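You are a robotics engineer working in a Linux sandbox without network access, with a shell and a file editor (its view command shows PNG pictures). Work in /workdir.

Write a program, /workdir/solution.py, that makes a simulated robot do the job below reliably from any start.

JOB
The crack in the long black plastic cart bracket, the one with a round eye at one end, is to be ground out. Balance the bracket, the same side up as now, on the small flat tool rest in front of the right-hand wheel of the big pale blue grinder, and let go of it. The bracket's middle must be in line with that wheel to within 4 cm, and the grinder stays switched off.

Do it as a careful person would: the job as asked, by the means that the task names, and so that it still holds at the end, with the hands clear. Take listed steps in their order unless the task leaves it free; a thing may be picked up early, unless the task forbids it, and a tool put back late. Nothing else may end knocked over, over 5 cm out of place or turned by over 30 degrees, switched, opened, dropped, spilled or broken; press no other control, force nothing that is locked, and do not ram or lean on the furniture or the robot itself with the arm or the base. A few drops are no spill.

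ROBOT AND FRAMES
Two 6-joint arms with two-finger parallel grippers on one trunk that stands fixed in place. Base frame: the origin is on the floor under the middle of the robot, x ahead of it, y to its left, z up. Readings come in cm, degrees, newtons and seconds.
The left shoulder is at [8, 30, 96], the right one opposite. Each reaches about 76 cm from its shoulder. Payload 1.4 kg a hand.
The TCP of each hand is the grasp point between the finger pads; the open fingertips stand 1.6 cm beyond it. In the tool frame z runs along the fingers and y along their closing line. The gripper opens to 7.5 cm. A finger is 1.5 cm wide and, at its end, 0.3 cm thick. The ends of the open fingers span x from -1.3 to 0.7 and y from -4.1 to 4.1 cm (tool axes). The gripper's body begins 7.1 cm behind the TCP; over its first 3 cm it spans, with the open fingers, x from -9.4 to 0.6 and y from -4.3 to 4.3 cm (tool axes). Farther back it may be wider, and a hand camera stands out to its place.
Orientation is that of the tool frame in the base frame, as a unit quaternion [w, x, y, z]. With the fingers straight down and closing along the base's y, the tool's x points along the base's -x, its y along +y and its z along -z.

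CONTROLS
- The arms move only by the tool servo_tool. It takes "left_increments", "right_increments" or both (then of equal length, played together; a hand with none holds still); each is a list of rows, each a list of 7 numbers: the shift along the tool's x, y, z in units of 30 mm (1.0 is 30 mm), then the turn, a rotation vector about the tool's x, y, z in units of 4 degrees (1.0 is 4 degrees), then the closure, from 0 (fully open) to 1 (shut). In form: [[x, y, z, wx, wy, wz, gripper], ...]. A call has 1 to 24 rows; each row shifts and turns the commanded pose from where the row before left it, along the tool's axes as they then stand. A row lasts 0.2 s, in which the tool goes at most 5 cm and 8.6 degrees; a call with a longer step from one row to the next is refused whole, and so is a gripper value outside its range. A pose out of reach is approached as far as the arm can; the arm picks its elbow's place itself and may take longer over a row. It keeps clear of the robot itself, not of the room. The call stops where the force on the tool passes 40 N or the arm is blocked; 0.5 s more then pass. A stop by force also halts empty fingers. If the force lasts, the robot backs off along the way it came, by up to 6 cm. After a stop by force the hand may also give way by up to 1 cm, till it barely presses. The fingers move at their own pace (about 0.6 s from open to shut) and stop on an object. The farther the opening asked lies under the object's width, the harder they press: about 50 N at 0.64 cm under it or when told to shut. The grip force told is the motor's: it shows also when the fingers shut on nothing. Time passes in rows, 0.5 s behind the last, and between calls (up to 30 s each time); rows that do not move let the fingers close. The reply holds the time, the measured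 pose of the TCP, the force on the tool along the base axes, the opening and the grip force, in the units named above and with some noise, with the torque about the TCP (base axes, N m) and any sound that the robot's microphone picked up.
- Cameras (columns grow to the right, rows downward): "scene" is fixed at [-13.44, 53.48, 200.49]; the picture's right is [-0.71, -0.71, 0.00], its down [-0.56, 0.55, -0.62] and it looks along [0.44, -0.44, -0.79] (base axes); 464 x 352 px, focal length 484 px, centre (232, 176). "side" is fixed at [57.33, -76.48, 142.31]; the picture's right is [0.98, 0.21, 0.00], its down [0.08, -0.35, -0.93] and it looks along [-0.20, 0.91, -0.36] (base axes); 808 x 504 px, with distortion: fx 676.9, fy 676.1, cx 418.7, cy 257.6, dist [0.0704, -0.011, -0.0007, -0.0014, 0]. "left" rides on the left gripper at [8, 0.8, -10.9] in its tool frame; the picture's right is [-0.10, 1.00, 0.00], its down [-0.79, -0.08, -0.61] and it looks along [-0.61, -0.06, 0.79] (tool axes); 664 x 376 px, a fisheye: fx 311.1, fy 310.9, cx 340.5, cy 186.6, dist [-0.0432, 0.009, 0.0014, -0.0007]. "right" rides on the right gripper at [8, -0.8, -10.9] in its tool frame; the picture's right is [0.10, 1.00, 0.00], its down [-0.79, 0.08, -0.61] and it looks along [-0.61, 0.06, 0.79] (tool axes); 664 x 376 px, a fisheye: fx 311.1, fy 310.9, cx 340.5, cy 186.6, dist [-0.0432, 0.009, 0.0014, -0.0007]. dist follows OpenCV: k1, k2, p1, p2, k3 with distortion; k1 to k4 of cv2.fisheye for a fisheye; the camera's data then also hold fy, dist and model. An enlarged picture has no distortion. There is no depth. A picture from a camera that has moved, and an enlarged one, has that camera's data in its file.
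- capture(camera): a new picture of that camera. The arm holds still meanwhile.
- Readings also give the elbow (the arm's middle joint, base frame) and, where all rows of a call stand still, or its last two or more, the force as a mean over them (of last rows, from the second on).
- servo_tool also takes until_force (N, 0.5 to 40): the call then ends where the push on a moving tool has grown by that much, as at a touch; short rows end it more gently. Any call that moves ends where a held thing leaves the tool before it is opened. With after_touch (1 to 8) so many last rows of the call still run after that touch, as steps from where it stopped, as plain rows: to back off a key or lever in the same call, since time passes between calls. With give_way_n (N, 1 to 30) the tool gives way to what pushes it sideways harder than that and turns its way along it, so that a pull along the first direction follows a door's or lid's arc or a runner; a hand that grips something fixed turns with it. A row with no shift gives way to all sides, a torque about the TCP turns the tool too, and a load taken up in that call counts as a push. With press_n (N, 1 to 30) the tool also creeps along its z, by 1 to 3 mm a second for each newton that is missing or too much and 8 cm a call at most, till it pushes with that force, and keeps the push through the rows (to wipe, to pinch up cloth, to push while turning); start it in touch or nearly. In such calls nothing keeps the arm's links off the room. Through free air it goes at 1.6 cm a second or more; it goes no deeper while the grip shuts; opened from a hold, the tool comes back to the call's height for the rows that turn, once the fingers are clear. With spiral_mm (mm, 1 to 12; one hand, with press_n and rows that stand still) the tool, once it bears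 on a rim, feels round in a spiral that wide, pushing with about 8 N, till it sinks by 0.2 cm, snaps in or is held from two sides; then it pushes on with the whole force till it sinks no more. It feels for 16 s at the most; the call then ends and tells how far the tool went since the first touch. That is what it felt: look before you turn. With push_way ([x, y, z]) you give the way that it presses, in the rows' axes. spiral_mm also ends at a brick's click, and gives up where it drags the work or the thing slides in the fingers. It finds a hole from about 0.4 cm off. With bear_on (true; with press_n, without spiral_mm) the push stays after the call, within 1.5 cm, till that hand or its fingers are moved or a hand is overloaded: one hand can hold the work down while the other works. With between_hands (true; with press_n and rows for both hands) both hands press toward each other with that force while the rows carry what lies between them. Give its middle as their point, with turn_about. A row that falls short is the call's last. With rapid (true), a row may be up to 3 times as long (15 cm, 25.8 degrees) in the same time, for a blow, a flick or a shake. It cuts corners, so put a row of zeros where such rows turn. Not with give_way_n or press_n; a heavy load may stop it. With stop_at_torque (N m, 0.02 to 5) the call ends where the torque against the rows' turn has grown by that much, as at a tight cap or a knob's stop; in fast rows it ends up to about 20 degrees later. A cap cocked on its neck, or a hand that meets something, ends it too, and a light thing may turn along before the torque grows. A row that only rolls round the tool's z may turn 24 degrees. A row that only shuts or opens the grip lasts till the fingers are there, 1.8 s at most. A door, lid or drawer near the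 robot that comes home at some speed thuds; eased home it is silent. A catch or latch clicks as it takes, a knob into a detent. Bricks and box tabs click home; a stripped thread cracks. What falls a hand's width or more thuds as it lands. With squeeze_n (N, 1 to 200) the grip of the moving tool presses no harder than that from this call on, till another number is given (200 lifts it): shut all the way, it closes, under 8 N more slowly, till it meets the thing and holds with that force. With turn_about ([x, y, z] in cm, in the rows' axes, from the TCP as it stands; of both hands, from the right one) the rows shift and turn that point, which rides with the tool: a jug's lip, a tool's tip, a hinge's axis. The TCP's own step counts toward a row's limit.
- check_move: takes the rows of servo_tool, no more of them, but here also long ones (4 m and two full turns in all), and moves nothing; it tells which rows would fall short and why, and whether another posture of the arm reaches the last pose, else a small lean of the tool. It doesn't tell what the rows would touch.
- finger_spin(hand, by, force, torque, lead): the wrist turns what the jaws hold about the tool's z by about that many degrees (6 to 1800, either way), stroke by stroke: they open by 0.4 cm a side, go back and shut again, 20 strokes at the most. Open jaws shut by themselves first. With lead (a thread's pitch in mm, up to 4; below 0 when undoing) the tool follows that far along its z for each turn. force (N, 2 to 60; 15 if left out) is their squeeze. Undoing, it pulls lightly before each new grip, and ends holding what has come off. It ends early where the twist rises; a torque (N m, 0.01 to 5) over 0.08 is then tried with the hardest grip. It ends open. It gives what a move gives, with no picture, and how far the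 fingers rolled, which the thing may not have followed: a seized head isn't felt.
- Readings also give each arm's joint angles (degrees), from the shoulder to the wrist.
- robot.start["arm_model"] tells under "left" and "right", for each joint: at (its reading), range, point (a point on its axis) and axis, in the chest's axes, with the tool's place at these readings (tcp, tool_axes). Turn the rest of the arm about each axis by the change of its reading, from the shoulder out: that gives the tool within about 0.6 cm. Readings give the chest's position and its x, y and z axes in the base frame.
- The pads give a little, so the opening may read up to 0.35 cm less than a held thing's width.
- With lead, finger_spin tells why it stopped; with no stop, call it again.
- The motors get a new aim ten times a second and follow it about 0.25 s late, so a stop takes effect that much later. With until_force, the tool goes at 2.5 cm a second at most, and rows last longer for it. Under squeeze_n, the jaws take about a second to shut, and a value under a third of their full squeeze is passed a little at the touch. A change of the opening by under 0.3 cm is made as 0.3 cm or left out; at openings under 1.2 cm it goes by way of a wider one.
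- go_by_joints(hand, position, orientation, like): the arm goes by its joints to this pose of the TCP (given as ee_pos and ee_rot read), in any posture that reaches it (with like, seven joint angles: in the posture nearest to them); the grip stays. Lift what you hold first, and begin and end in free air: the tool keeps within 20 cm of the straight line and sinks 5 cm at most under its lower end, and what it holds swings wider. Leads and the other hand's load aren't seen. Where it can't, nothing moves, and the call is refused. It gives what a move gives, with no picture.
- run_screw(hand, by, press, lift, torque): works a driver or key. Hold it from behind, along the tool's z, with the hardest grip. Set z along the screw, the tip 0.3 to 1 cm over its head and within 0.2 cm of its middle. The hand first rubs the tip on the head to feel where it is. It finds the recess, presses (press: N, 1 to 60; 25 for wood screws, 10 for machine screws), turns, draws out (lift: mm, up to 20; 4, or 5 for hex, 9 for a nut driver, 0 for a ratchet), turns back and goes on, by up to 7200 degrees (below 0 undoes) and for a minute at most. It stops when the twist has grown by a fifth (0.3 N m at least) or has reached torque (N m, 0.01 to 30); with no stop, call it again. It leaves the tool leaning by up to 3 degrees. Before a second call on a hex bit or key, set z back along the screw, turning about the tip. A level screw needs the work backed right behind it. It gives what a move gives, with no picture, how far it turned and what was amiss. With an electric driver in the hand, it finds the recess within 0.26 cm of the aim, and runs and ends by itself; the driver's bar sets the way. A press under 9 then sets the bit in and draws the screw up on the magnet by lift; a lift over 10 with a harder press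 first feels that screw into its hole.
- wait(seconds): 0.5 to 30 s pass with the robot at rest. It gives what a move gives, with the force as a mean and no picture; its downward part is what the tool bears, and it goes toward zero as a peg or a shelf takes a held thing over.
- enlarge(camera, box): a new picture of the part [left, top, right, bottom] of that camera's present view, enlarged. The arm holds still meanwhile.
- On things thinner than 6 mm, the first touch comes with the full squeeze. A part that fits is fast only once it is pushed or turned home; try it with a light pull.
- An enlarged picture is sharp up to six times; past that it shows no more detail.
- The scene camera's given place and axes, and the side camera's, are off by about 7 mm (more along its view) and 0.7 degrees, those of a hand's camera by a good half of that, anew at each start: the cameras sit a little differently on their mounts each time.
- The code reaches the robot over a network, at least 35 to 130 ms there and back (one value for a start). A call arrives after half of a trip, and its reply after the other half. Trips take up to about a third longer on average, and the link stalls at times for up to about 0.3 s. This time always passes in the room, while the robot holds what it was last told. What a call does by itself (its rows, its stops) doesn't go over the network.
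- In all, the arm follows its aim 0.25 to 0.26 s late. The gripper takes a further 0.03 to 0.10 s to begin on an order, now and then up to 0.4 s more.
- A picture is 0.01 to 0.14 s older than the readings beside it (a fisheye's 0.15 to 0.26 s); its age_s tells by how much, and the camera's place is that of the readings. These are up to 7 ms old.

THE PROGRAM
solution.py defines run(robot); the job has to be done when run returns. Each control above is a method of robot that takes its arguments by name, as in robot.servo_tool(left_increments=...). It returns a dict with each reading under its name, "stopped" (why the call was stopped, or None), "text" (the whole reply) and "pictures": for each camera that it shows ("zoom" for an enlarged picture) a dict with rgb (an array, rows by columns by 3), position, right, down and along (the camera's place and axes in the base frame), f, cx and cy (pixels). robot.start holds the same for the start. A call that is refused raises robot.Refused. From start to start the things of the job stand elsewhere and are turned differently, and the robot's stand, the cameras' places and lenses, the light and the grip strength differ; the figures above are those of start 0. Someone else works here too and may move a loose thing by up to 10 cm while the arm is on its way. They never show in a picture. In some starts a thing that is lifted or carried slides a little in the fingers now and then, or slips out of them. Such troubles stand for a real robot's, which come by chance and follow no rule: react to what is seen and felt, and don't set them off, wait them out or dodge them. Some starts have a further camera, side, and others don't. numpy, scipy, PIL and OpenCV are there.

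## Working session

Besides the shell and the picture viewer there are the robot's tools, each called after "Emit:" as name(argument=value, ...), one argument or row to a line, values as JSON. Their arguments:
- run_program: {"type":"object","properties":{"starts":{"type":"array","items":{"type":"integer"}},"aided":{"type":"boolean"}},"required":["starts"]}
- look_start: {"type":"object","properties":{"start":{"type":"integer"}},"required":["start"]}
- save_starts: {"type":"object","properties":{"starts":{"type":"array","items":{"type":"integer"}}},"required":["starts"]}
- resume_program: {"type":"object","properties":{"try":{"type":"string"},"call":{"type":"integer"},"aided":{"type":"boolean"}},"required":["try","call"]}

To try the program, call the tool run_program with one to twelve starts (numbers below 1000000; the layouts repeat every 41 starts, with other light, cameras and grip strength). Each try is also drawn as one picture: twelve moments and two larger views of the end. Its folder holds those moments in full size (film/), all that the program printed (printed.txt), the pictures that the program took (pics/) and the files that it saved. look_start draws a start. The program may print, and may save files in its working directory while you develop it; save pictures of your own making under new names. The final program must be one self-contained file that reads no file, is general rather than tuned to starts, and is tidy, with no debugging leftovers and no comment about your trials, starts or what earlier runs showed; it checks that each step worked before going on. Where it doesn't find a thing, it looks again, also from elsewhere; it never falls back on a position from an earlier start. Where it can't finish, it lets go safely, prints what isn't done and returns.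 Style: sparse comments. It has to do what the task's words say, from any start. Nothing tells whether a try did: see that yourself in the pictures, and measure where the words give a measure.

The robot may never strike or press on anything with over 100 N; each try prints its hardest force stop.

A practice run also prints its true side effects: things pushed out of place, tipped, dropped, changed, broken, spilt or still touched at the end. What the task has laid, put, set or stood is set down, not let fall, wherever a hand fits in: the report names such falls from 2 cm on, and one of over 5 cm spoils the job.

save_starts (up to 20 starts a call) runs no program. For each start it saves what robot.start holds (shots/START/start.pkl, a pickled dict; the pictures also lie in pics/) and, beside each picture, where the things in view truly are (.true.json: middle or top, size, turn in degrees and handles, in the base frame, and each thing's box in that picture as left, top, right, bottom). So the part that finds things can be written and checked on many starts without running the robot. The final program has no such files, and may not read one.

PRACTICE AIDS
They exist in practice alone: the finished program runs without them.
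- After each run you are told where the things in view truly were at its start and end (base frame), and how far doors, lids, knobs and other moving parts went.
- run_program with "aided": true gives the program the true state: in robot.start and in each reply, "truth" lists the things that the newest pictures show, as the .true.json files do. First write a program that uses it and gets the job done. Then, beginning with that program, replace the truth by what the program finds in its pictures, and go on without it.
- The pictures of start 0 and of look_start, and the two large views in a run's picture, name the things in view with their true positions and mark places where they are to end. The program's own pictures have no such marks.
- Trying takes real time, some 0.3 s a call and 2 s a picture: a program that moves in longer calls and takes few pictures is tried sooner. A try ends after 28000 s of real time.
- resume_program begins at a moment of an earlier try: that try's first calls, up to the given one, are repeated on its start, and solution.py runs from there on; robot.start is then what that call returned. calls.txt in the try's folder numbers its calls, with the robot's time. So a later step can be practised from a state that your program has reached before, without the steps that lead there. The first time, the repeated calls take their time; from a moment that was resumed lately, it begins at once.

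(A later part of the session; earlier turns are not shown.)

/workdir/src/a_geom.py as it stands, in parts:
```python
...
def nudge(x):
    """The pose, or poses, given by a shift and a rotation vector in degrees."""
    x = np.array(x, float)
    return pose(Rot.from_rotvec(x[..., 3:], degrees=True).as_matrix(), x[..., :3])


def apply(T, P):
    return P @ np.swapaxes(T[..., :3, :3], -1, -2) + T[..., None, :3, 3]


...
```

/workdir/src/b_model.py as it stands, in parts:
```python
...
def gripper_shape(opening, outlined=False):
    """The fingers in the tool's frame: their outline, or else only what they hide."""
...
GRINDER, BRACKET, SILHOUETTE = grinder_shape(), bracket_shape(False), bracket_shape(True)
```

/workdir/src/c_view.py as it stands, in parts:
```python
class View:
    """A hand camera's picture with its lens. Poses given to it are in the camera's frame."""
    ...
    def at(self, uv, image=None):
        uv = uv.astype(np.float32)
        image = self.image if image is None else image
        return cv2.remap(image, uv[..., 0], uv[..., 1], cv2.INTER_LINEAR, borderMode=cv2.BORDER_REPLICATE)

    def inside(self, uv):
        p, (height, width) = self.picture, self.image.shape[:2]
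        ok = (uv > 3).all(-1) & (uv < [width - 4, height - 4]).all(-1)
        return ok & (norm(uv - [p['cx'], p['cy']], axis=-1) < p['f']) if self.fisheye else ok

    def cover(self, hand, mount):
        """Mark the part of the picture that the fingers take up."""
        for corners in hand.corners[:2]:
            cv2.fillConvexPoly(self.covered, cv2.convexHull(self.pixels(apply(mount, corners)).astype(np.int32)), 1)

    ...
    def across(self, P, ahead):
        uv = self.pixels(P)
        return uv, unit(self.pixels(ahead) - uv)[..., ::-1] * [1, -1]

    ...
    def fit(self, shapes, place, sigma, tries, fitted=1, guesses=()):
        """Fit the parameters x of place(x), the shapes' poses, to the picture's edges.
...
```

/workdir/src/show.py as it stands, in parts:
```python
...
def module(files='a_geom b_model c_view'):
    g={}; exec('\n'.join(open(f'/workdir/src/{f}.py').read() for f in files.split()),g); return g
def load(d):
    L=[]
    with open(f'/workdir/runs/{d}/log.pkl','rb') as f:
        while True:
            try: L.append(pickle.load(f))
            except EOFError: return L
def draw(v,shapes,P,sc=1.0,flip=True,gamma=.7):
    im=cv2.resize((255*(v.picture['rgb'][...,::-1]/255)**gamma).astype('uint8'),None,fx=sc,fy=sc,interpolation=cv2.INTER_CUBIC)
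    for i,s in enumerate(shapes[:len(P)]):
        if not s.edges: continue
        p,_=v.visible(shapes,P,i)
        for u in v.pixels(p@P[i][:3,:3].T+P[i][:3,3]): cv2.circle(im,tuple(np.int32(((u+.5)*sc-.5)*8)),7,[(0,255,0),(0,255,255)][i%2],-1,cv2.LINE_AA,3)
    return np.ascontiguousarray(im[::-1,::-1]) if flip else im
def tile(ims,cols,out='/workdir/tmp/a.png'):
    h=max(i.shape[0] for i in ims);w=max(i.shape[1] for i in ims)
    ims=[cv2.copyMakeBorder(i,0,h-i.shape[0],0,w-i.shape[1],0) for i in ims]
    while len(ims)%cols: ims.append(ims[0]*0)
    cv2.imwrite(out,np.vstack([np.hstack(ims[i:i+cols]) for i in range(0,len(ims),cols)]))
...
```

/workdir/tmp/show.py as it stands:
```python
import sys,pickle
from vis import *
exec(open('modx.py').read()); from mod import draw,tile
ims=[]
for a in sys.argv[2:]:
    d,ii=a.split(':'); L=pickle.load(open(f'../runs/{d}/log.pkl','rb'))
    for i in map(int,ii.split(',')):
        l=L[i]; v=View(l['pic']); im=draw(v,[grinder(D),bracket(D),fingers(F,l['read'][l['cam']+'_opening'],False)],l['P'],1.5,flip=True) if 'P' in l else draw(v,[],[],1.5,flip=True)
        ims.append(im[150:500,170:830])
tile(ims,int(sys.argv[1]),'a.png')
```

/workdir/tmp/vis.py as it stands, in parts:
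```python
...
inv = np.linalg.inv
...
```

```bash
cd /workdir/src; cat f_job.py z_dev.py t9.py
```

```text
STEEP, FLAT = 73, 88        # tilts of the hand; only a flat hand fits under the tool rests
LANE = -13.5                # x at which the bracket clears the switch and the wheel
SPOT = -12.9                # x at which it is set down
ASTRIDE = 0.15              # closure at which the fingers just clear the eye
LOOKOUTS = {'right': (([29, -14, 110], 30), ([29, -22, 110], 10), ([27, -26, 114], -15)),
            'left': (([29, 18, 110], -5), ([29, 26, 110], -30), ([27, 14, 114], 20))}
ATTEMPTS = 8


class Job:
    def __init__(self, robot):
        self.robot = robot
        self.left, self.right = Arm(robot, 'left'), Arm(robot, 'right')
        self.arm = self.right
        self.bracket = None     # its pose in the grinder's frame
        self.held = None        # its pose in the tool's frame while it is held
        self.attempt = 0

    @property
    def way(self):
        """+1 if the bracket's tail points left, -1 if it points right."""
        return np.sign(self.bracket[1, 0])

    @property
    def shaft(self):
        """The y of the eye at which the bracket can rise between the switch and the tool rests."""
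        return -10.5 if self.way > 0 else 2.5

    @property
    def balanced(self):
        x, y, z = point(self.bracket, BALANCE)
        on_rest = REST_X[0] + 0.7 < x < REST_X[1] - 0.7 and REST_Y[0] + 1 < y < REST_Y[1] - 1 and abs(z - REST_Z) < 1
        return on_rest and abs(point(self.bracket, MIDDLE)[1] - WHEEL_Y) < 3.5

    def other(self):
        return self.left if self.arm is self.right else self.right

    def look(self):
        """Correct the poses of the hand and the bracket by a new picture; tell whether both were recognised."""
        arm, view = self.arm, self.arm.view()
        G, hand, mount = arm.mount @ inv(arm.tool), arm.hand, arm.mount
        sway = [0.5] * 3 + [1.5] * 3
        if self.held is None:
            def place(x):
                shifted = nudge(x[:6]) @ G
                return shifted, shifted @ self.bracket @ nudge([x[6], x[7], 0, 0, 0, x[8]]), mount

            (G, B, _), shares = view.fit([GRINDER, BRACKET, hand], place, sway + [0.1, 0.1, 0.5], 8, fitted=2)
        else:
            slide = [0.1, 0.15, 0.15, 1, 1, 1]
            (B, _, _), of_bracket = view.fit([BRACKET, GRINDER, hand], lambda x: (mount @ self.held @ nudge(x), G, mount), slide, 6)
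            (G, _, _), of_grinder = view.fit([GRINDER, BRACKET, hand], lambda x: (nudge(x) @ G, B, mount), sway, 8)
            shares, self.held = np.r_[of_grinder, of_bracket], inv(mount) @ B
        arm.sees(G)
        self.bracket = inv(G) @ B
        return min(shares) > 0.45

    def search(self):
        """Find the grinder near where it should be and the bracket anywhere before it; tell whether both were."""
        arm, view = self.arm, self.arm.view()
        G, share = settle_grinder(view, arm.hand, arm.mount, arm.mount @ inv(arm.tool))
        if share < 0.58:
            return False
        arm.sees(G)
        bracket, match = find_bracket(view, arm.hand, arm.mount, G)
        if match > 0.2:
            self.bracket = bracket
        return match > 0.2

    def locate(self):
        """Find the grinder from near the body."""
        arm, best = self.arm, 0.6
        arm.park()
        for place, azimuth in LOOKOUTS[arm.name]:
            arm.go_near_body(np.add(place, [0, 0, self.attempt]), aim(47, azimuth))
            if arm.calibrate() < 0.55:
                continue
            view = arm.view()
            G, share = settle_grinder(view, arm.hand, arm.mount, guess_grinder(view))
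            if share > best:
                arm.base, best = None, share
                arm.sees(G)
            if best > 0.67:
                break
        if arm.base is None:
            raise Setback('the big grinder was not found')

    def survey(self, arm):
        """Change to this arm and find the bracket with it."""
        self.arm = arm
        self.other().park()
        arm.grip(0)
        if arm.base is None:
            self.locate()
        stands = [(15, -20, 19), (4, -10, 15), (22, -12, 15)]
        for y, azimuth, z in np.roll(stands, -self.attempt, 0):
            arm.go(pose(aim(45, azimuth * arm.side), [-33, y * arm.side - 5, z]))
            if self.search():
                return
        arm.base = None
        raise Setback('the bracket was not found upright in front of the grinder')

    def pinch_pose(self, tilt, beyond, height):
        """The hand astride the eye, its fingertips this far beyond the eye's middle and above its foot."""
        across = nudge([*self.bracket[:3, 3], 0, 0, (heading(self.bracket) + 180) % 180 - 90])
        return across @ pose(aim(tilt), [beyond, 0, height]) @ pose(t=-FINGERTIP)

    def tip(self):
        """Where the fingertips are from the eye: along the bracket, beyond its middle line, above its foot."""
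        along, across, height = point(inv(self.bracket) @ self.arm.tool, FINGERTIP)
        return along, -across * self.way, height

    def approach(self, tilt):
        arm, expected = self.arm, self.bracket
        arm.grip(ASTRIDE)
        arm.go(self.pinch_pose(55, -12, 10))
        if not self.search() or norm((self.bracket - expected)[:3, 3]) > 1.5:
            raise Setback('the bracket is not where it was')
        for beyond, height, pace in ((-6, 7, 2.5), (-2, 5.5, 2.5), (0.1, 4.4, 1)):
            arm.go(self.pinch_pose(tilt, beyond, height), pace)
            if not self.look():
                raise Setback('the bracket is not where it was')

    def grasp(self, tilt):
        """Pinch the top of the eye. The inner fingertip dips between the ribs, or lies on them if the hand is flat."""
        arm = self.arm
        self.approach(tilt)
        floor, depth, limit = (BAR_H, 0.2, 0.6) if tilt == STEEP else (RIB_H, 0.45, 1.0)
        touches, unanswered = 0, 0.0
        for _ in range(20):
            along, beyond, height = self.tip()
            lined_up = abs(along) < 0.5 and depth - 0.25 < beyond < limit
            touches = touches + 1 if lined_up and height < floor + 0.15 else 0
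            if touches == 3 or touches and height < floor - 0.1:
                break
            if unanswered > 2:
                raise Setback('something is in the way of the hand')
            wanted = height - 0.35 if lined_up or height > 3.7 and abs(along) < 0.5 else max(height, 3.3)
            arm.go(self.pinch_pose(tilt, depth, wanted), 0.5)
            self.look()
            unanswered += self.tip()[2] - wanted
        else:
            raise Setback('the fingers did not get down beside the eye')
        arm.grip(1, squeeze_n=15)
        arm.grip(1, squeeze_n=200)
        if not (self.look() and arm.pinching):
            raise Setback('the fingers missed the eye')
        self.held = inv(arm.tool) @ self.bracket

    def bring(self, x, y, z, near=0.0, pace=1.0, tries=1):
        """Bring the foot of the held bracket's eye to this place, the bracket level and square to the wheel."""
        goal = nudge([x, y, z, 0, 0, 90 * self.way])
        for _ in range(tries):
            self.arm.go(goal @ inv(self.held), pace)
            if not self.arm.pinching:
                raise Setback('the bracket slipped out of the fingers')
            self.look()
            if np.abs(self.bracket - goal)[:3, 3].max() < near:
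                return

    def shunt(self):
        """Move the bracket along the bench to where it can be lifted."""
        x, y, _ = self.bracket[:3, 3]
        self.bring(min(x, LANE), y, 0.5, 0.5, 0.5, 4)
        self.bring(SPOT, self.shaft, 0.5, 0.8, tries=4)
        self.set_down(self.shaft, 0)

    def carry(self):
        x, y, _ = self.bracket[:3, 3]
        self.bring(min(x, LANE), y, 0.5, 0.5, 0.5, 4)
        self.bring(LANE, y, 1.5)
        self.bring(LANE, self.shaft, 1.5, 0.7, tries=4)
        _, beyond, height = self.tip()
        if height > EYE_H - 0.55 or beyond < -0.4:
            raise Setback('the bracket slid too far in the fingers to be lifted')
        self.bring(LANE, self.shaft, REST_Z + 2, 0.6, tries=4)
        y = WHEEL_Y - self.way * (MIDDLE[0] + BALANCE[0]) / 2
        self.bring(LANE, (self.shaft + y) / 2, REST_Z + 2)
        self.bring(LANE, y, REST_Z + 2, 1.0, tries=4)
        self.bring(SPOT, y, REST_Z + 1.2, 0.5, 0.5, 2)
        self.set_down(y, REST_Z)

    def set_down(self, y, surface):
        near = 0
        for _ in range(12):
            gap = point(self.bracket, BALANCE)[2] - surface
            near += gap < 0.4
            if gap < 0.12 or near == 3:
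                break
            self.bring(SPOT, y, self.bracket[2, 3] - np.clip(gap / 2, 0.35, 2), pace=0.5)
        if surface and not self.balanced:
            raise Setback('the bracket did not come down on the middle of the rest')
        for closure in (0.4, 0.33, 0.25, ASTRIDE):
            self.arm.grip(closure)
        self.held = None
        self.bracket = nudge([*self.bracket[:2, 3], surface, 0, 0, heading(self.bracket)])
        self.withdraw()

    def withdraw(self):
        arm = self.arm
        arm.grip(ASTRIDE)
        if arm.base is not None and arm.tool[0, 3] > -24:
            arm.go(pose(t=[-0.5, 0, 3.5]) @ arm.tool, 1)
            arm.go(pose(t=[-27 - arm.tool[0, 3], 0, 1]) @ arm.tool, 1)

    def put_back(self):
        """Take the held bracket back down to the bench, the way it came."""
        self.look()
        y, z = self.bracket[1:3, 3]
        if z > REST_Z - 1:
            self.bring(LANE, y, REST_Z + 2, 0.7, tries=3)
            self.bring(LANE, self.shaft, REST_Z + 2, 0.7, tries=3)
        if z > 3:
            y = self.shaft
            self.bring(LANE, y, 1.5, 1.0, tries=3)
        self.set_down(y, 0)

    def recover(self):
        """Put down what is still held and get the hand away from the grinder."""
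        for _ in range(3):
            try:
                self.arm.reply = self.robot.wait(seconds=1)
                if self.held is not None and self.arm.pinching:
                    self.put_back()
                else:
                    self.held = None
                    self.withdraw()
                return
            except (Setback, self.robot.Refused) as trouble:
                print('While backing off:', trouble)

    def advance(self):
        """Take the next step that the bracket's place calls for; tell whether it now lies balanced on the rest."""
        self.survey(self.arm)
        if self.bracket[2, 3] < 1 and self.arm.side == self.way:
            self.survey(self.other())
        if self.bracket[2, 3] > 1:
            if not self.balanced:
                raise Setback('the bracket lies on the rest, but off its middle')
            return True
        tilt = STEEP if abs(self.bracket[1, 3]) < 12 else FLAT
        if not self.arm.reaches(self.pinch_pose(tilt, 0.5, BAR_H)):
            self.survey(self.other())
        self.grasp(tilt)
        if tilt == FLAT or self.arm.side == self.way:
            self.shunt()
            return False
        self.carry()
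        return self.look() and self.balanced


def run(robot):
    job, done = Job(robot), False
    for job.attempt in range(ATTEMPTS):
        try:
            done = job.advance()
        except (Setback, robot.Refused) as trouble:
            print('Setback:', trouble)
            job.recover()
        if done:
            break
    if job.held is None:
        with suppress(Setback, robot.Refused):
            job.arm.park()
    print('The bracket is balanced on the rest.' if done else 'Not done: the bracket is not balanced on the right-hand tool rest.')


import pickle, inspect
np.set_printoptions(precision=2, suppress=True, linewidth=250)
D = dict(n=0, fits=[], truth=None, view=None, match='')
def note(*a):
    with open('notes.txt', 'a') as f: print(*a, file=f)
def true_frames(truth):
    T = {t['name']: t for t in truth or []}
    G = D.get('G')
    if G is None and 'backing pad' in T:
        G = D['G'] = pose(t=np.array(T['backing pad']['centre']) - [58.5, -12.1, 91.2] + [67, 14.5, 90])
    b = T.get('cracked cart bracket')
    if b is None or G is None: return None, ''
    return inv(G) @ nudge([*b['centre'], 0, 0, b['yaw']]) @ pose(t=[-7.7, 0, -1.9]), f"TRUE {(b['centre'] - G[:3, 3])} {b['yaw']:.0f} {b['tilt']}"
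def _view(self):
    r = self.robot.capture(camera=self.name); D['truth'] = r.get('truth')
    if 'truth' in self.robot.start: true_frames(self.robot.start['truth'])
    v = D['view'] = View(r['pictures'][self.name]); v.cover(self.hand, self.mount); D['fits'] = []; return v
Arm.view = _view
_fit = View.fit
def _f(self, *a, **k):
    r = _fit(self, *a, **k); D['fits'].append(r); return r
View.fit = _f
_fb = find_bracket
def find_bracket(*a):
    r = _fb(*a); D['match'] = 'match %.2f' % r[1]; return r
_sg = settle_grinder
def settle_grinder(view, hand, mount, rough):
    r = _sg(view, hand, mount, rough); D['settled'] = r
    if inspect.stack()[1].function == 'locate':
        save(dict(cam=D['job'].arm.name, pic=view.picture, P=(r[0], mount), found=[r[1]], reading=D['job'].arm.reading, mount=mount, opening=float(D['job'].arm.read('opening')), held=None, B=None, stack=['locate']))
        note(D['n'] - 1, D['job'].arm.name[0], 'locate %.2f' % r[1], (view.pose @ r[0])[:3, 3], 'yaw %.1f' % heading(view.pose @ r[0]))
    return r
def save(e):
    D['n'] += 1
    with open('log.pkl', 'ab') as f: pickle.dump(e, f)
_cal = Arm.calibrate
def _c(self):
    r = _cal(self); note('calib %.2f' % r, self.mount[:3, 3]); return r
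Arm.calibrate = _c
_init = Job.__init__
def _i(self, robot): _init(self, robot); D['job'] = self
Job.__init__ = _i
def wrap(name):
    old = getattr(Job, name)
    def new(job):
        arm = job.arm; before = arm.tool; D['match'] = ''
        ok = old(job)
        shares = [D['settled'][1]] if name == 'search' else np.concatenate([f[1] for f in D['fits'][::-1]])
        B, true = true_frames(D['truth'])
        G = arm.mount @ inv(arm.tool); stack = [f.function for f in inspect.stack()[1:4]]
        P = (G, arm.mount) if job.bracket is None else (G, G @ job.bracket, arm.mount)
        save(dict(cam=arm.name, pic=D['view'].picture, P=P, found=shares, reading=arm.reading, mount=arm.mount, opening=float(arm.read('opening')), held=job.held, B=B, stack=stack, base=arm.base))
        e = inv(before) @ arm.tool; dx = 'dx%.1f/%.1f' % (norm(e[:3, 3]), np.degrees(Rot.from_matrix(e[:3, :3]).magnitude()))
        if job.bracket is None: note(D['n'] - 1, arm.name[0], stack[0], np.array(shares), D['match'], dx); return ok
        ax = job.bracket[:3, :3]
        note(D['n'] - 1, arm.name[0], stack[0][:6], 't%.0f' % arm.reply['time_s'], np.array(shares), D['match'], 'tip', np.array(job.tip()), 'mid', point(job.bracket, [7.7, 0, 1.9]), 'ypr %.0f %.0f %.0f' % (heading(job.bracket), np.degrees(ax[2, 0]), np.degrees(ax[2, 1])), 'o%.1f' % arm.read('opening'), true, dx, '' if ok else 'FAIL')
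        return ok
    setattr(Job, name, new)
wrap('look'); wrap('search')
_rec = Job.recover
def _r(self):
    import sys; note('SETBACK', sys.exc_info()[1]); return _rec(self)
Job.recover = _r
# replay of the tracking over logs: python3 t9.py OPTIONS run...
from show import *
import glob,os,time,re
from multiprocessing import Pool
np.set_printoptions(precision=2,suppress=True,linewidth=220)
globals().update(module('a_geom b_model c_view'))
O=dict(S='SILHOUETTE',sway=[.5]*3+[1.5]*3,slide=[.05,.1,.1,3,1,1],lie=[.1,.1,.5],v=0,pivot=3.3,tries=6); O.update(eval('dict(%s)'%sys.argv[1]))
S=eval(O['S'])
def tilts(d):
    return {int(l.split()[0]):float(m.group(1)) for l in open(f'../runs/{d}/notes.txt') if (m:=re.search(r'TRUE \[.*?\] -?\d+ (\d+)',l))}
def replay(d):
    L=load(d); held=None; E=[]; out=[]; TT=tilts(d); tool=None
    for i,l in enumerate(L):
        if 'base' not in l or l['B'] is None: continue
        M=l['mount']; T=l['base']@l['reading']
        if l['stack'][0] in('survey','locate') or len(l['found'])==1 or tool is None:
            if len(l['P'])<3: continue
            tool=inv(l['P'][0])@M; br=inv(l['P'][0])@l['P'][1]; held=None
        else:
            tool=pose(fix[:3,:3]@T[:3,:3],T[:3,3]+fix[:3,3]); G=M@inv(tool); v=View(l['pic']); hand=gripper_shape(l['opening'])
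            if l['held'] is None:
                if held is not None: held=None; br=nudge([*br[:2,3],0 if br[2,3]<6 else REST_Z,0,0,heading(br)])
                def place(x):
                    g=nudge(x[:6])@G; return g,g@br@nudge([x[6],x[7],0,0,0,x[8]]),M
                (G,B,_),f=v.fit([GRINDER,S,hand],place,O['sway']+O['lie'],O['tries'],fitted=2)
            else:
                if held is None: held=lastheld
                pv=pose(t=O['pivot']*Z)
                (B,_,_),fb=v.fit([S,GRINDER,hand],lambda x:(M@held@pv@nudge(x)@inv(pv),G,M),O['slide'],O['tries'])
                (G,_,_),fg=v.fit([GRINDER,S,hand],lambda x:(nudge(x)@G,B,M),O['sway'],O['tries']); f=np.r_[fg,fb]; held=inv(M)@B
            tool=inv(G)@M; br=inv(G)@B; lastheld=inv(M)@B
            e=point(br,[7.7,0,1.9])-point(l['B'],[7.7,0,1.9]); tilt=np.degrees(np.arccos(min(1,br[2,2])))
            E.append([held is not None,*e,(heading(br)-heading(l['B'])+180)%360-180,tilt-TT[i],*f])
            out.append('%d %s %s e%s tip %s roll %.0f tilt %.0f/%d'%(i,l['stack'][0][:5],f,np.array(E[-1][1:5]),point(inv(br)@tool,FINGERTIP),np.degrees(br[2,1]),tilt,TT[i]))
        fix=pose(tool[:3,:3]@T[:3,:3].T,tool[:3,3]-T[:3,3])
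    return d,np.array(E),out
runs=[os.path.basename(d) for d in sorted(sum([glob.glob('../runs/'+a) for a in sys.argv[2:]],[]))]
A=[]
for d,E,out in Pool(2).imap(replay,runs):
    if O['v']>1: print('\n'.join(out))
    A.append(E)
    if O['v']: print(d,*['%s max %s minshare %s'%(n,np.abs(E[E[:,0]==h,1:6]).max(0).round(1),E[E[:,0]==h,6:].min(0)) for n,h in (('lying',0),('held',1)) if (E[:,0]==h).any()])
A=np.vstack(A); print(sys.argv[1],*['%s rms %s'%(n,np.sqrt((A[A[:,0]==h,1:6]**2).mean(0))) for n,h in (('lying',0),('held',1))])
```

```bash
cd /workdir/src; time python3 t9.py "v=1" '012*' '013*'; python3 t9.py "sway=[.3]*3+[1.]*3" '012*' '013*'; python3 t9.py "slide=[.03,.05,.05,2,.5,.5],lie=[.05,.05,.25]" '012*' '013*'
```

```text
012_start15 lying max [0.2 0.1 0.1 1.1 0. ] minshare [0.69 0.69] held max [0.4 0.1 0.2 1.1 3.3] minshare [0.69 0.73]
012_start20 lying max [0.2 0.1 0.1 1.3 0. ] minshare [0.68 0.71] held max [0.4 0.2 0.2 1.8 5.9] minshare [0.73 0.72]
012_start23 lying max [0.3 0.2 0.1 1.3 0. ] minshare [0.66 0.74] held max [0.4 0.2 0.3 1.1 4. ] minshare [0.69 0.7 ]
012_start3 lying max [0.4 0.3 0.1 1.  0. ] minshare [0.66 0.66] held max [0.4 0.2 0.1 1.2 2.5] minshare [0.74 0.73]
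012_start7 lying max [0.4 0.1 0.1 1.5 0. ] minshare [0.61 0.7 ] held max [1.1 0.4 0.8 4.7 5.1] minshare [0.59 0.62]
012_start9 lying max [0.3 0.2 0.  1.8 0. ] minshare [0.66 0.62] held max [0.3 0.2 0.2 1.8 2.1] minshare [0.69 0.69]
013_start10 lying max [0.4 0.2 0.1 1.3 0. ] minshare [0.71 0.68] held max [0.7 0.4 0.3 5.3 2.2] minshare [0.71 0.72]
013_start11 lying max [ 2.   0.6  0.1  2.5 10. ] minshare [0.6 0.6] held max [0.9 0.4 0.3 2.8 4.9] minshare [0.71 0.65]
013_start12 lying max [0.7 0.2 0.1 3.  0. ] minshare [0.67 0.65] held max [0.3 0.3 0.2 0.9 5.3] minshare [0.74 0.68]
013_start2 lying max [0.2 0.1 0.1 1.1 0. ] minshare [0.66 0.77] held max [0.3 0.2 0.2 1.2 2.5] minshare [0.71 0.66]
013_start5 lying max [0.6 0.3 0.1 1.2 0. ] minshare [0.67 0.69] held max [0.7 0.5 0.1 1.7 5.3] minshare [0.72 0.72]
013_start6 lying max [0.3 0.1 0.1 0.7 0. ] minshare [0.67 0.73] held max [0.6 0.2 0.2 1.7 2.5] minshare [0.7  0.75]
v=1 lying rms [0.38 0.15 0.03 0.82 0.76] held rms [0.29 0.14 0.12 1.29 2.21]
sway=[.3]*3+[1.]*3 lying rms [0.33 0.13 0.03 0.87 0.76] held rms [0.25 0.12 0.12 1.15 1.98]
slide=[.03,.05,.05,2,.5,.5],lie=[.05,.05,.25] lying rms [0.24 0.1  0.03 0.77 0.76] held rms [0.27 0.14 0.11 0.95 1.92]
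real	0m47.665s
user	1m32.479s
sys	0m0.229s
```

```bash
cd /workdir/src; cat show.py n.py; ls ../runs; python3 n.py 013_start12
```

```text
import sys,pickle,importlib.util,cv2,numpy as np
def module(files='a_geom b_model c_view'):
    g={}; exec('\n'.join(open(f'/workdir/src/{f}.py').read() for f in files.split()),g); return g
def load(d):
    L=[]
    with open(f'/workdir/runs/{d}/log.pkl','rb') as f:
        while True:
            try: L.append(pickle.load(f))
            except EOFError: return L
def draw(v,shapes,P,sc=1.0,flip=True,gamma=.7):
    im=cv2.resize((255*(v.picture['rgb'][...,::-1]/255)**gamma).astype('uint8'),None,fx=sc,fy=sc,interpolation=cv2.INTER_CUBIC)
    for i,s in enumerate(shapes[:len(P)]):
        if not s.edges: continue
        p,_=v.visible(shapes,P,i)
        for u in v.pixels(p@P[i][:3,:3].T+P[i][:3,3]): cv2.circle(im,tuple(np.int32(((u+.5)*sc-.5)*8)),7,[(0,255,0),(0,255,255)][i%2],-1,cv2.LINE_AA,3)
    return np.ascontiguousarray(im[::-1,::-1]) if flip else im
def tile(ims,cols,out='/workdir/tmp/a.png'):
    h=max(i.shape[0] for i in ims);w=max(i.shape[1] for i in ims)
    ims=[cv2.copyMakeBorder(i,0,h-i.shape[0],0,w-i.shape[1],0) for i in ims]
    while len(ims)%cols: ims.append(ims[0]*0)
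    cv2.imwrite(out,np.vstack([np.hstack(ims[i:i+cols]) for i in range(0,len(ims),cols)]))
if __name__=='__main__':
    g=module(); ims=[]
    for a in sys.argv[3:]:
        d,ii=a.split(':'); L=load(d)
        for i in map(int,ii.split(',')):
            l=L[i]; S=[g['GRINDER'],g['BRACKET'],g['gripper_shape'](l['opening'])]
            if len(l['P'])==2: S.pop(1)
            im=draw(g['View'](l['pic']),S,l['P'],float(sys.argv[2]))
            cv2.putText(im,f'{d}:{i}',(3,12),0,0.4,(0,255,255),1); ims.append(im)
    tile(ims,int(sys.argv[1]))
import sys,re
for a in sys.argv[1:]:
    d,*r=a.split(':'); lo,hi=map(int,r[0].split('-')) if r else (0,999); n=0
    print('==',d)
    for l in open(f'/workdir/runs/{d}/notes.txt'):
        w=l.split()
        if w[0].isdigit(): n=int(w[0])
        if lo<=n<=hi: print(re.sub(r'(?<![0-9])0\.','.',re.sub(r'\s+',' ',re.sub(r'\[\s+','[',l)).replace(' ]',']').strip())[:150])
002_start1
005_start1
006_start0
006_start1
006_start4
006_start9
007_start0
007_start4
008_start15
008_start3
008_start7
008_start8
009_start4
009_start8
010_start4
010_start8
011_start0
011_start9
012_start15
012_start20
012_start23
012_start3
012_start7
012_start9
013_start10
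013_start11
013_start12
013_start2
013_start5
013_start6
== 013_start12
calib .78 [.32 -.32 13.51]
0 r locate .70 [67.15 16.41 91.5] yaw 1.9
1 r survey t14 [.7] match .37 tip [-7.1 -20.42 17.33] mid [-12.41 -4.24 1.9] ypr 92 0 -0 o7.5 TRUE [-12.5 -4.3 1.9] 93 0 dx.5/1.1
2 r approa t22 [.64] match .32 tip [.12 -11.73 9.8] mid [-13.66 -4.15 1.9] ypr 92 -0 -0 o6.4 TRUE [-12.5 -4.3 1.9] 93 0 dx1.0/1.4
3 r approa t27 [.72 .69] tip [.98 -5.29 7.77] mid [-13.3 -4.1 1.9] ypr 91 -0 0 o6.4 TRUE [-12.5 -4.3 1.9] 93 0 dx.7/1.9
4 r approa t28 [.71 .65] tip [-.66 -2.31 5.19] mid [-12.99 -4.15 1.9] ypr 90 -0 0 o6.4 TRUE [-12.5 -4.3 1.9] 93 0 dx.2/.8
5 r approa t30 [.69 .69] tip [.18 .06 4.54] mid [-12.93 -4.22 1.9] ypr 90 -0 0 o6.4 TRUE [-12.5 -4.3 1.9] 93 0 dx.1/.6
6 r grasp t32 [.74 .66] tip [.24 .47 4.59] mid [-12.9 -4.23 1.9] ypr 90 -0 -0 o6.4 TRUE [-12.5 -4.3 1.9] 93 0 dx.0/.1
7 r grasp t34 [.7 .69] tip [-.02 .08 3.85] mid [-12.9 -4.32 1.9] ypr 91 -0 -0 o6.4 TRUE [-12.5 -4.3 1.9] 93 0 dx.1/.6
8 r grasp t35 [.71 .69] tip [.03 .22 4.03] mid [-12.9 -4.34 1.9] ypr 92 -0 -0 o6.4 TRUE [-12.5 -4.3 1.9] 93 0 dx.0/.1
9 r grasp t37 [.71 .7] tip [-.11 .06 3.54] mid [-12.87 -4.33 1.9] ypr 92 -0 0 o6.4 TRUE [-12.5 -4.3 1.9] 93 0 dx.1/.3
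10 r grasp t38 [.68 .75] tip [-.02 -.03 3.01] mid [-12.85 -4.38 1.9] ypr 92 -0 -0 o6.4 TRUE [-12.5 -4.3 1.9] 93 0 dx.1/.6
11 r grasp t40 [.68 .62] tip [.25 .24 2.96] mid [-12.88 -4.38 1.9] ypr 93 -0 0 o6.4 TRUE [-12.5 -4.3 1.9] 93 0 dx.0/.2
12 r grasp t42 [.68 .68] tip [.14 -. 2.74] mid [-12.82 -4.43 1.9] ypr 93 -0 0 o6.4 TRUE [-12.5 -4.3 1.9] 93 0 dx.2/.9
13 r grasp t43 [.69 .69] tip [.2 .16 2.65] mid [-12.7 -4.41 1.9] ypr 94 -0 0 o6.4 TRUE [-12.4 -4.3 1.9] 94 0 dx.0/.0
14 r grasp t48 [.67 .65] tip [-.02 .26 2.61] mid [-12.76 -4.27 1.9] ypr 94 -0 0 o4.7 TRUE [-12.5 -4.2 1.9] 94 0 dx.1/.6
15 r bring t50 [.75 .66] tip [-.02 .19 2.6] mid [-12.66 -4.63 1.87] ypr 90 -0 -1 o4.7 TRUE [-12.6 -4.6 1.9] 89 0 dx.4/1.4
16 r bring t52 [.74 .69] tip [-.02 .24 2.62] mid [-13.47 -4.52 1.91] ypr 89 -0 -1 o4.7 TRUE [-13.5 -4.5 2.] 89 2 dx.1/.3
17 r bring t54 [.74 .68] tip [-.04 .8 2.94] mid [-14.37 -4.41 1.86] ypr 90 -0 1 o4.7 TRUE [-13.9 -4.4 2.1] 89 4 dx.1/.4
18 r bring t56 [.74 .62] tip [-.09 1.01 2.84] mid [-14.54 -3.23 2.66] ypr 91 -3 0 o4.7 TRUE [-13.9 -3.2 2.9] 90 5 dx.0/.2
19 r bring t58 [.75 .71] tip [-.15 1.2 2.87] mid [-14.26 -2.32 3.22] ypr 92 -1 -0 o4.7 TRUE [-13.3 -2.4 3.5] 90 4 dx.3/.3
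20 r bring t62 [.79 .68] tip [-.03 .35 2.75] mid [-13.13 -2.97 16.55] ypr 90 -0 5 o4.7 TRUE [-12.9 -3. 16.6] 88 5 dx.2/.5
21 r bring t64 [.78 .69] tip [-.02 .27 2.75] mid [-12.7 -3.1 16.73] ypr 88 0 1 o4.7 TRUE [-12.7 -3.1 16.8] 87 1 dx.3/.5
22 r bring t67 [.77 .68] tip [-.05 .29 2.74] mid [-13.73 -11.86 17.1] ypr 90 1 0 o4.7 TRUE [-13.8 -12. 17.2] 89 1 dx.3/.4
23 r bring t71 [.74 .68] tip [-.04 .25 2.72] mid [-13.28 -22.11 16.85] ypr 89 1 1 o4.7 TRUE [-13.3 -22.2 16.9] 90 1 dx.1/1.1
24 r bring t72 [.74 .7] tip [-.05 .23 2.7] mid [-13.26 -22.09 17.21] ypr 89 0 -0 o4.7 TRUE [-13.1 -22.2 17.2] 90 1 dx.2/.4
25 r bring t74 [.75 .67] tip [-.04 .22 2.71] mid [-12.78 -21.92 16.22] ypr 91 -0 0 o4.7 TRUE [-12.8 -22. 16.3] 91 0 dx.2/.5
26 r bring t76 [.76 .7] tip [-.03 .22 2.71] mid [-12.46 -21.81 16.28] ypr 90 0 -1 o4.7 TRUE [-12.7 -22.1 16.3] 91 1 dx.2/.3
27 r bring t78 [.75 .69] tip [-.04 .23 2.7] mid [-12.84 -22.21 15.46] ypr 90 -0 -0 o4.7 TRUE [-12.9 -22.2 15.5] 90 0 dx.3/.4
28 r bring t79 [.74 .67] tip [-.03 .22 2.7] mid [-12.86 -22.24 15.28] ypr 90 -0 -0 o4.7 TRUE [-12.9 -22.2 15.3] 90 0 dx.1/.3
29 r advanc t93 [.77 .76] tip [-.04 -12.98 9.11] mid [-12.82 -22.1 15.2] ypr 90 -0 -0 o6.3 TRUE [-12.9 -22.2 15.3] 90 0 dx.4/.7
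```

```bash
cd /workdir/src; python3 n.py 013_start5:0-10; python3 show.py 2 1.3 013_start12:2,3,18,19
```

```text
== 013_start5
calib .79 [.41 -.01 13.25]
0 r locate .74 [65.79 11.4 90.4] yaw 2.1
1 r survey t14 [.74] match .38 tip [-7.32 -20. 17.64] mid [-12.27 -5.2 1.9] ypr 89 -0 0 o7.5 TRUE [-12.1 -5.2 1.9] 89 0 dx.2/.5
2 r approa t22 [.63] match .34 tip [.34 -11.97 10.78] mid [-13.76 -5.29 1.9] ypr 87 -0 -0 o6.4 TRUE [-12.1 -5.2 1.9] 89 0 dx1.8/2.1
SETBACK the bracket is not where it was
3 r survey t32 [.71] match .38 tip [3.52 -18.37 12.93] mid [-12.25 -5.15 1.9] ypr 89 -0 -0 o7.5 TRUE [-12.1 -5.2 1.9] 89 0 dx1.5/2.1
4 r approa t39 [.65] match .32 tip [.32 -11.77 10.62] mid [-13.77 -5.03 1.9] ypr 86 0 0 o6.4 TRUE [-12.1 -5.2 1.9] 89 0 dx1.5/1.8
SETBACK the bracket is not where it was
5 r survey t50 [.69] match .35 tip [-15.16 -17.73 13.64] mid [-12.3 -5.22 1.9] ypr 89 0 0 o7.5 TRUE [-12.1 -5.2 1.9] 89 0 dx2.0/1.8
6 r approa t58 [.64] match .28 tip [-.37 -12.39 9.46] mid [-12.57 -4.98 1.9] ypr 89 -0 -0 o6.4 TRUE [-12.1 -5.2 1.9] 89 0 dx.5/1.5
7 r approa t64 [.76 .66] tip [.9 -6.35 7.81] mid [-12.33 -5.04 1.9] ypr 89 -0 0 o6.4 TRUE [-12.1 -5.2 1.9] 89 0 dx.5/2.0
8 r approa t66 [.73 .71] tip [-.13 -2.61 4.98] mid [-12.15 -5.19 1.9] ypr 89 -0 0 o6.4 TRUE [-12.1 -5.2 1.9] 89 0 dx.2/.9
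9 r approa t68 [.7 .68] tip [.26 -.14 4.24] mid [-12.04 -5.14 1.9] ypr 90 0 -0 o6.4 TRUE [-12.1 -5.2 1.9] 89 0 dx.3/.3
10 r grasp t70 [.71 .67] tip [.11 .52 4.02] mid [-11.98 -5.12 1.9] ypr 90 0 -0 o6.4 TRUE [-12.1 -5.2 1.9] 89 0 dx.1/.2
```

View /workdir/tmp/a.png

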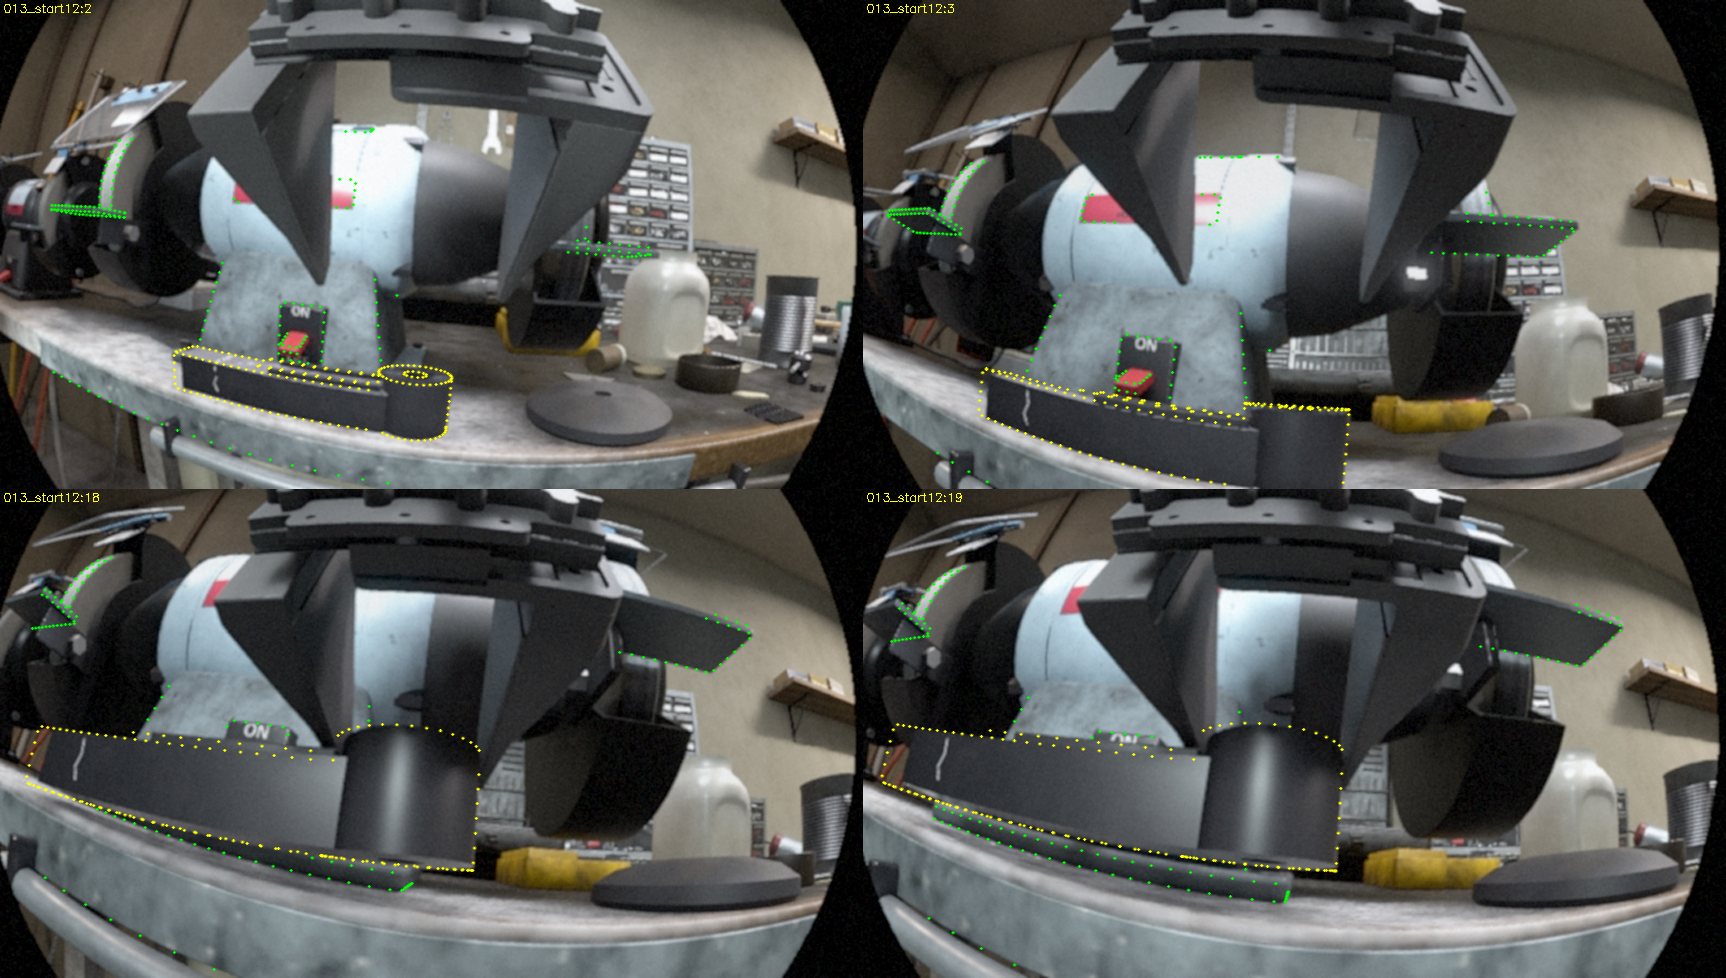

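```bash
cd /workdir/src; cat > t10.py <<'EOF'
from show import *
globals().update(module('a_geom b_model c_view d_search'))
np.set_printoptions(precision=2,suppress=True,linewidth=220)
ims=[]
for d,i in (('013_start12',2),('013_start5',2),('013_start5',4),('013_start5',6)):
    L=load(d); l=L[i]; v=View(l['pic']); M=l['mount']; hand=gripper_shape(l['opening']); v.cover(hand,M)
    G0=l['P'][1]@inv(l['B'])
    for sig in (.01,.5):
        (G,B,_),f=v.fit([GRINDER,BRACKET,hand],lambda x:(nudge(x)@G0,nudge(x)@G0@l['B'],M),[sig]*3+[sig*3]*3,8,fitted=2)
        print(d,i,sig,f,l['found'],(inv(G)@l['P'][0])[:3,3])
    (G2,_),f=v.fit([GRINDER,hand],lambda x:(nudge(x)@G,M),[.5]*3+[1.5]*3,0); print('  alone',f,(inv(G)@G2)[:3,3])
    ims.append(draw(v,[GRINDER,BRACKET,hand],(G,B,M),1.3))
tile(ims,2)
EOF
python3 t10.py
```

```text
013_start12 2 0.01 [0.47 0.71] [np.float64(0.6402490131219915)] [1.07 0.15 0.02]
013_start12 2 0.5 [0.72 0.75] [np.float64(0.6402490131219915)] [0.35 0.24 0.05]
  alone [0.65] [0.25 0.14 0.06]
013_start5 2 0.01 [0.65 0.76] [np.float64(0.6317266116610583)] [1.44 0.64 0.04]
013_start5 2 0.5 [0.76 0.77] [np.float64(0.6317266116610583)] [1.29 0.62 0.33]
  alone [0.65] [0.24 0.17 0.05]
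013_start5 4 0.01 [0.58 0.73] [np.float64(0.6493050939602392)] [1.39 0.54 0.03]
013_start5 4 0.5 [0.75 0.77] [np.float64(0.6493050939602392)] [0.76 0.47 0.1 ]
  alone [0.66] [0.25 0.17 0.05]
013_start5 6 0.01 [0.62 0.72] [np.float64(0.6376988924266256)] [ 0.41 -0.08  0.03]
013_start5 6 0.5 [0.74 0.77] [np.float64(0.6376988924266256)] [-0.23 -0.13  0.03]
  alone [0.66] [-0.02  0.    0.02]
```

View /workdir/tmp/a.png

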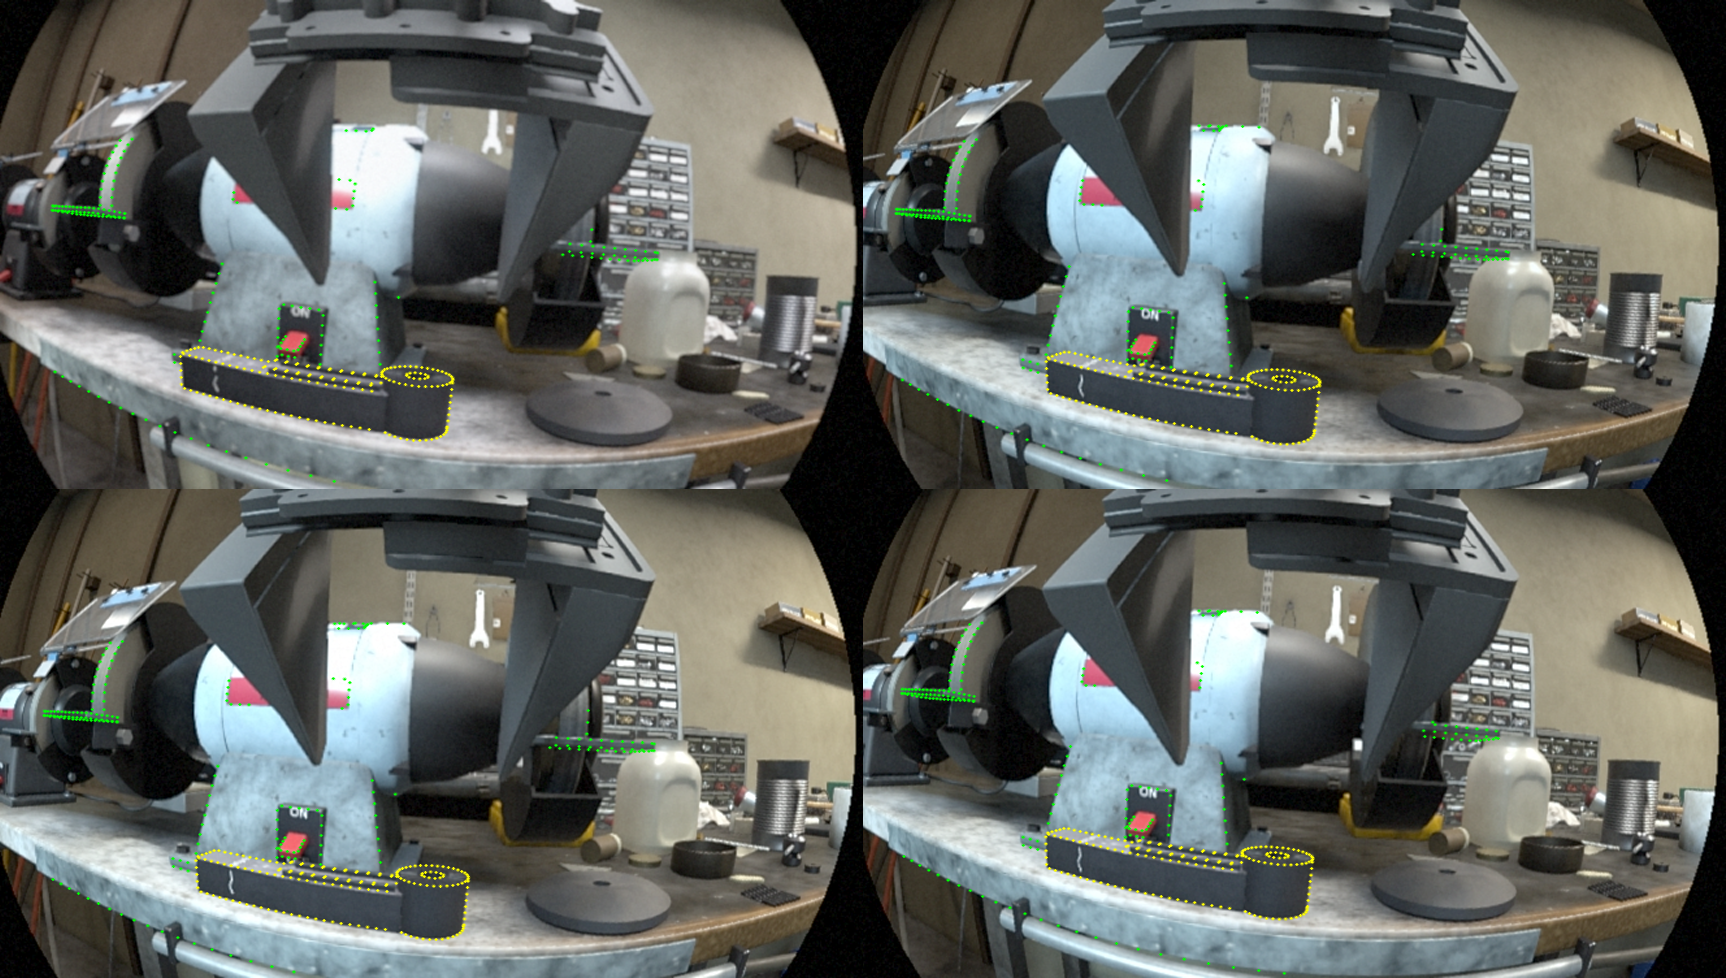

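```bash
cd /workdir/src; cat > t11.py <<'EOF'
from show import *
import glob,os
globals().update(module('a_geom b_model c_view'))
import matplotlib; matplotlib.use('Agg'); import matplotlib.pyplot as plt
xs=np.arange(-22,-12,.05); zs=np.arange(-6,1.5,.05)
V=[]
for d in sorted(glob.glob('../runs/01[23]*')):
    for l in load(os.path.basename(d))[:14]:
        if 'base' in l and l['B'] is not None and len(l['P'])==3 and l['held'] is None:
            e=(inv(l['P'][0])@l['P'][1]-l['B'])[:3,3]
            if norm(e)<.3: V.append(l)
print(len(V))
fig,ax=plt.subplots(1,4,figsize=(18,5))
for a,ys in zip(ax,(np.linspace(-25,-12,8),np.linspace(-12,0,8),np.linspace(0,12,8),np.linspace(12,25,8))):
    S=np.zeros((len(zs),len(xs))); N=S+1e-6
    for l in V:
        v=View(l['pic']); G=l['P'][0]
        for y in ys:
            P=np.stack(np.broadcast_arrays(xs[None],y,zs[:,None]),-1)
            uv,n=v.across(apply(G,P),apply(G,P+.05*Y)); ok=v.inside(uv)
            d=np.abs((v.at(uv+n)-v.at(uv-n)).mean(-1)); S+=ok*d/(d+.15); N+=ok
    a.imshow(S/(N+20),origin='lower',extent=[xs[0],xs[-1],zs[0],zs[-1]]); a.set_title(str(ys[[0,-1]])); a.plot(-15.7,-3.57,'r+')
plt.tight_layout(); plt.savefig('../tmp/a.png',dpi=90)
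EOF
python3 t11.py
```

```text
Traceback (most recent call last):
  File "/workdir/src/t11.py", line 4, in <module>
    import matplotlib; matplotlib.use('Agg'); import matplotlib.pyplot as plt
    ^^^^^^^^^^^^^^^^^
ModuleNotFoundError: No module named 'matplotlib'
```

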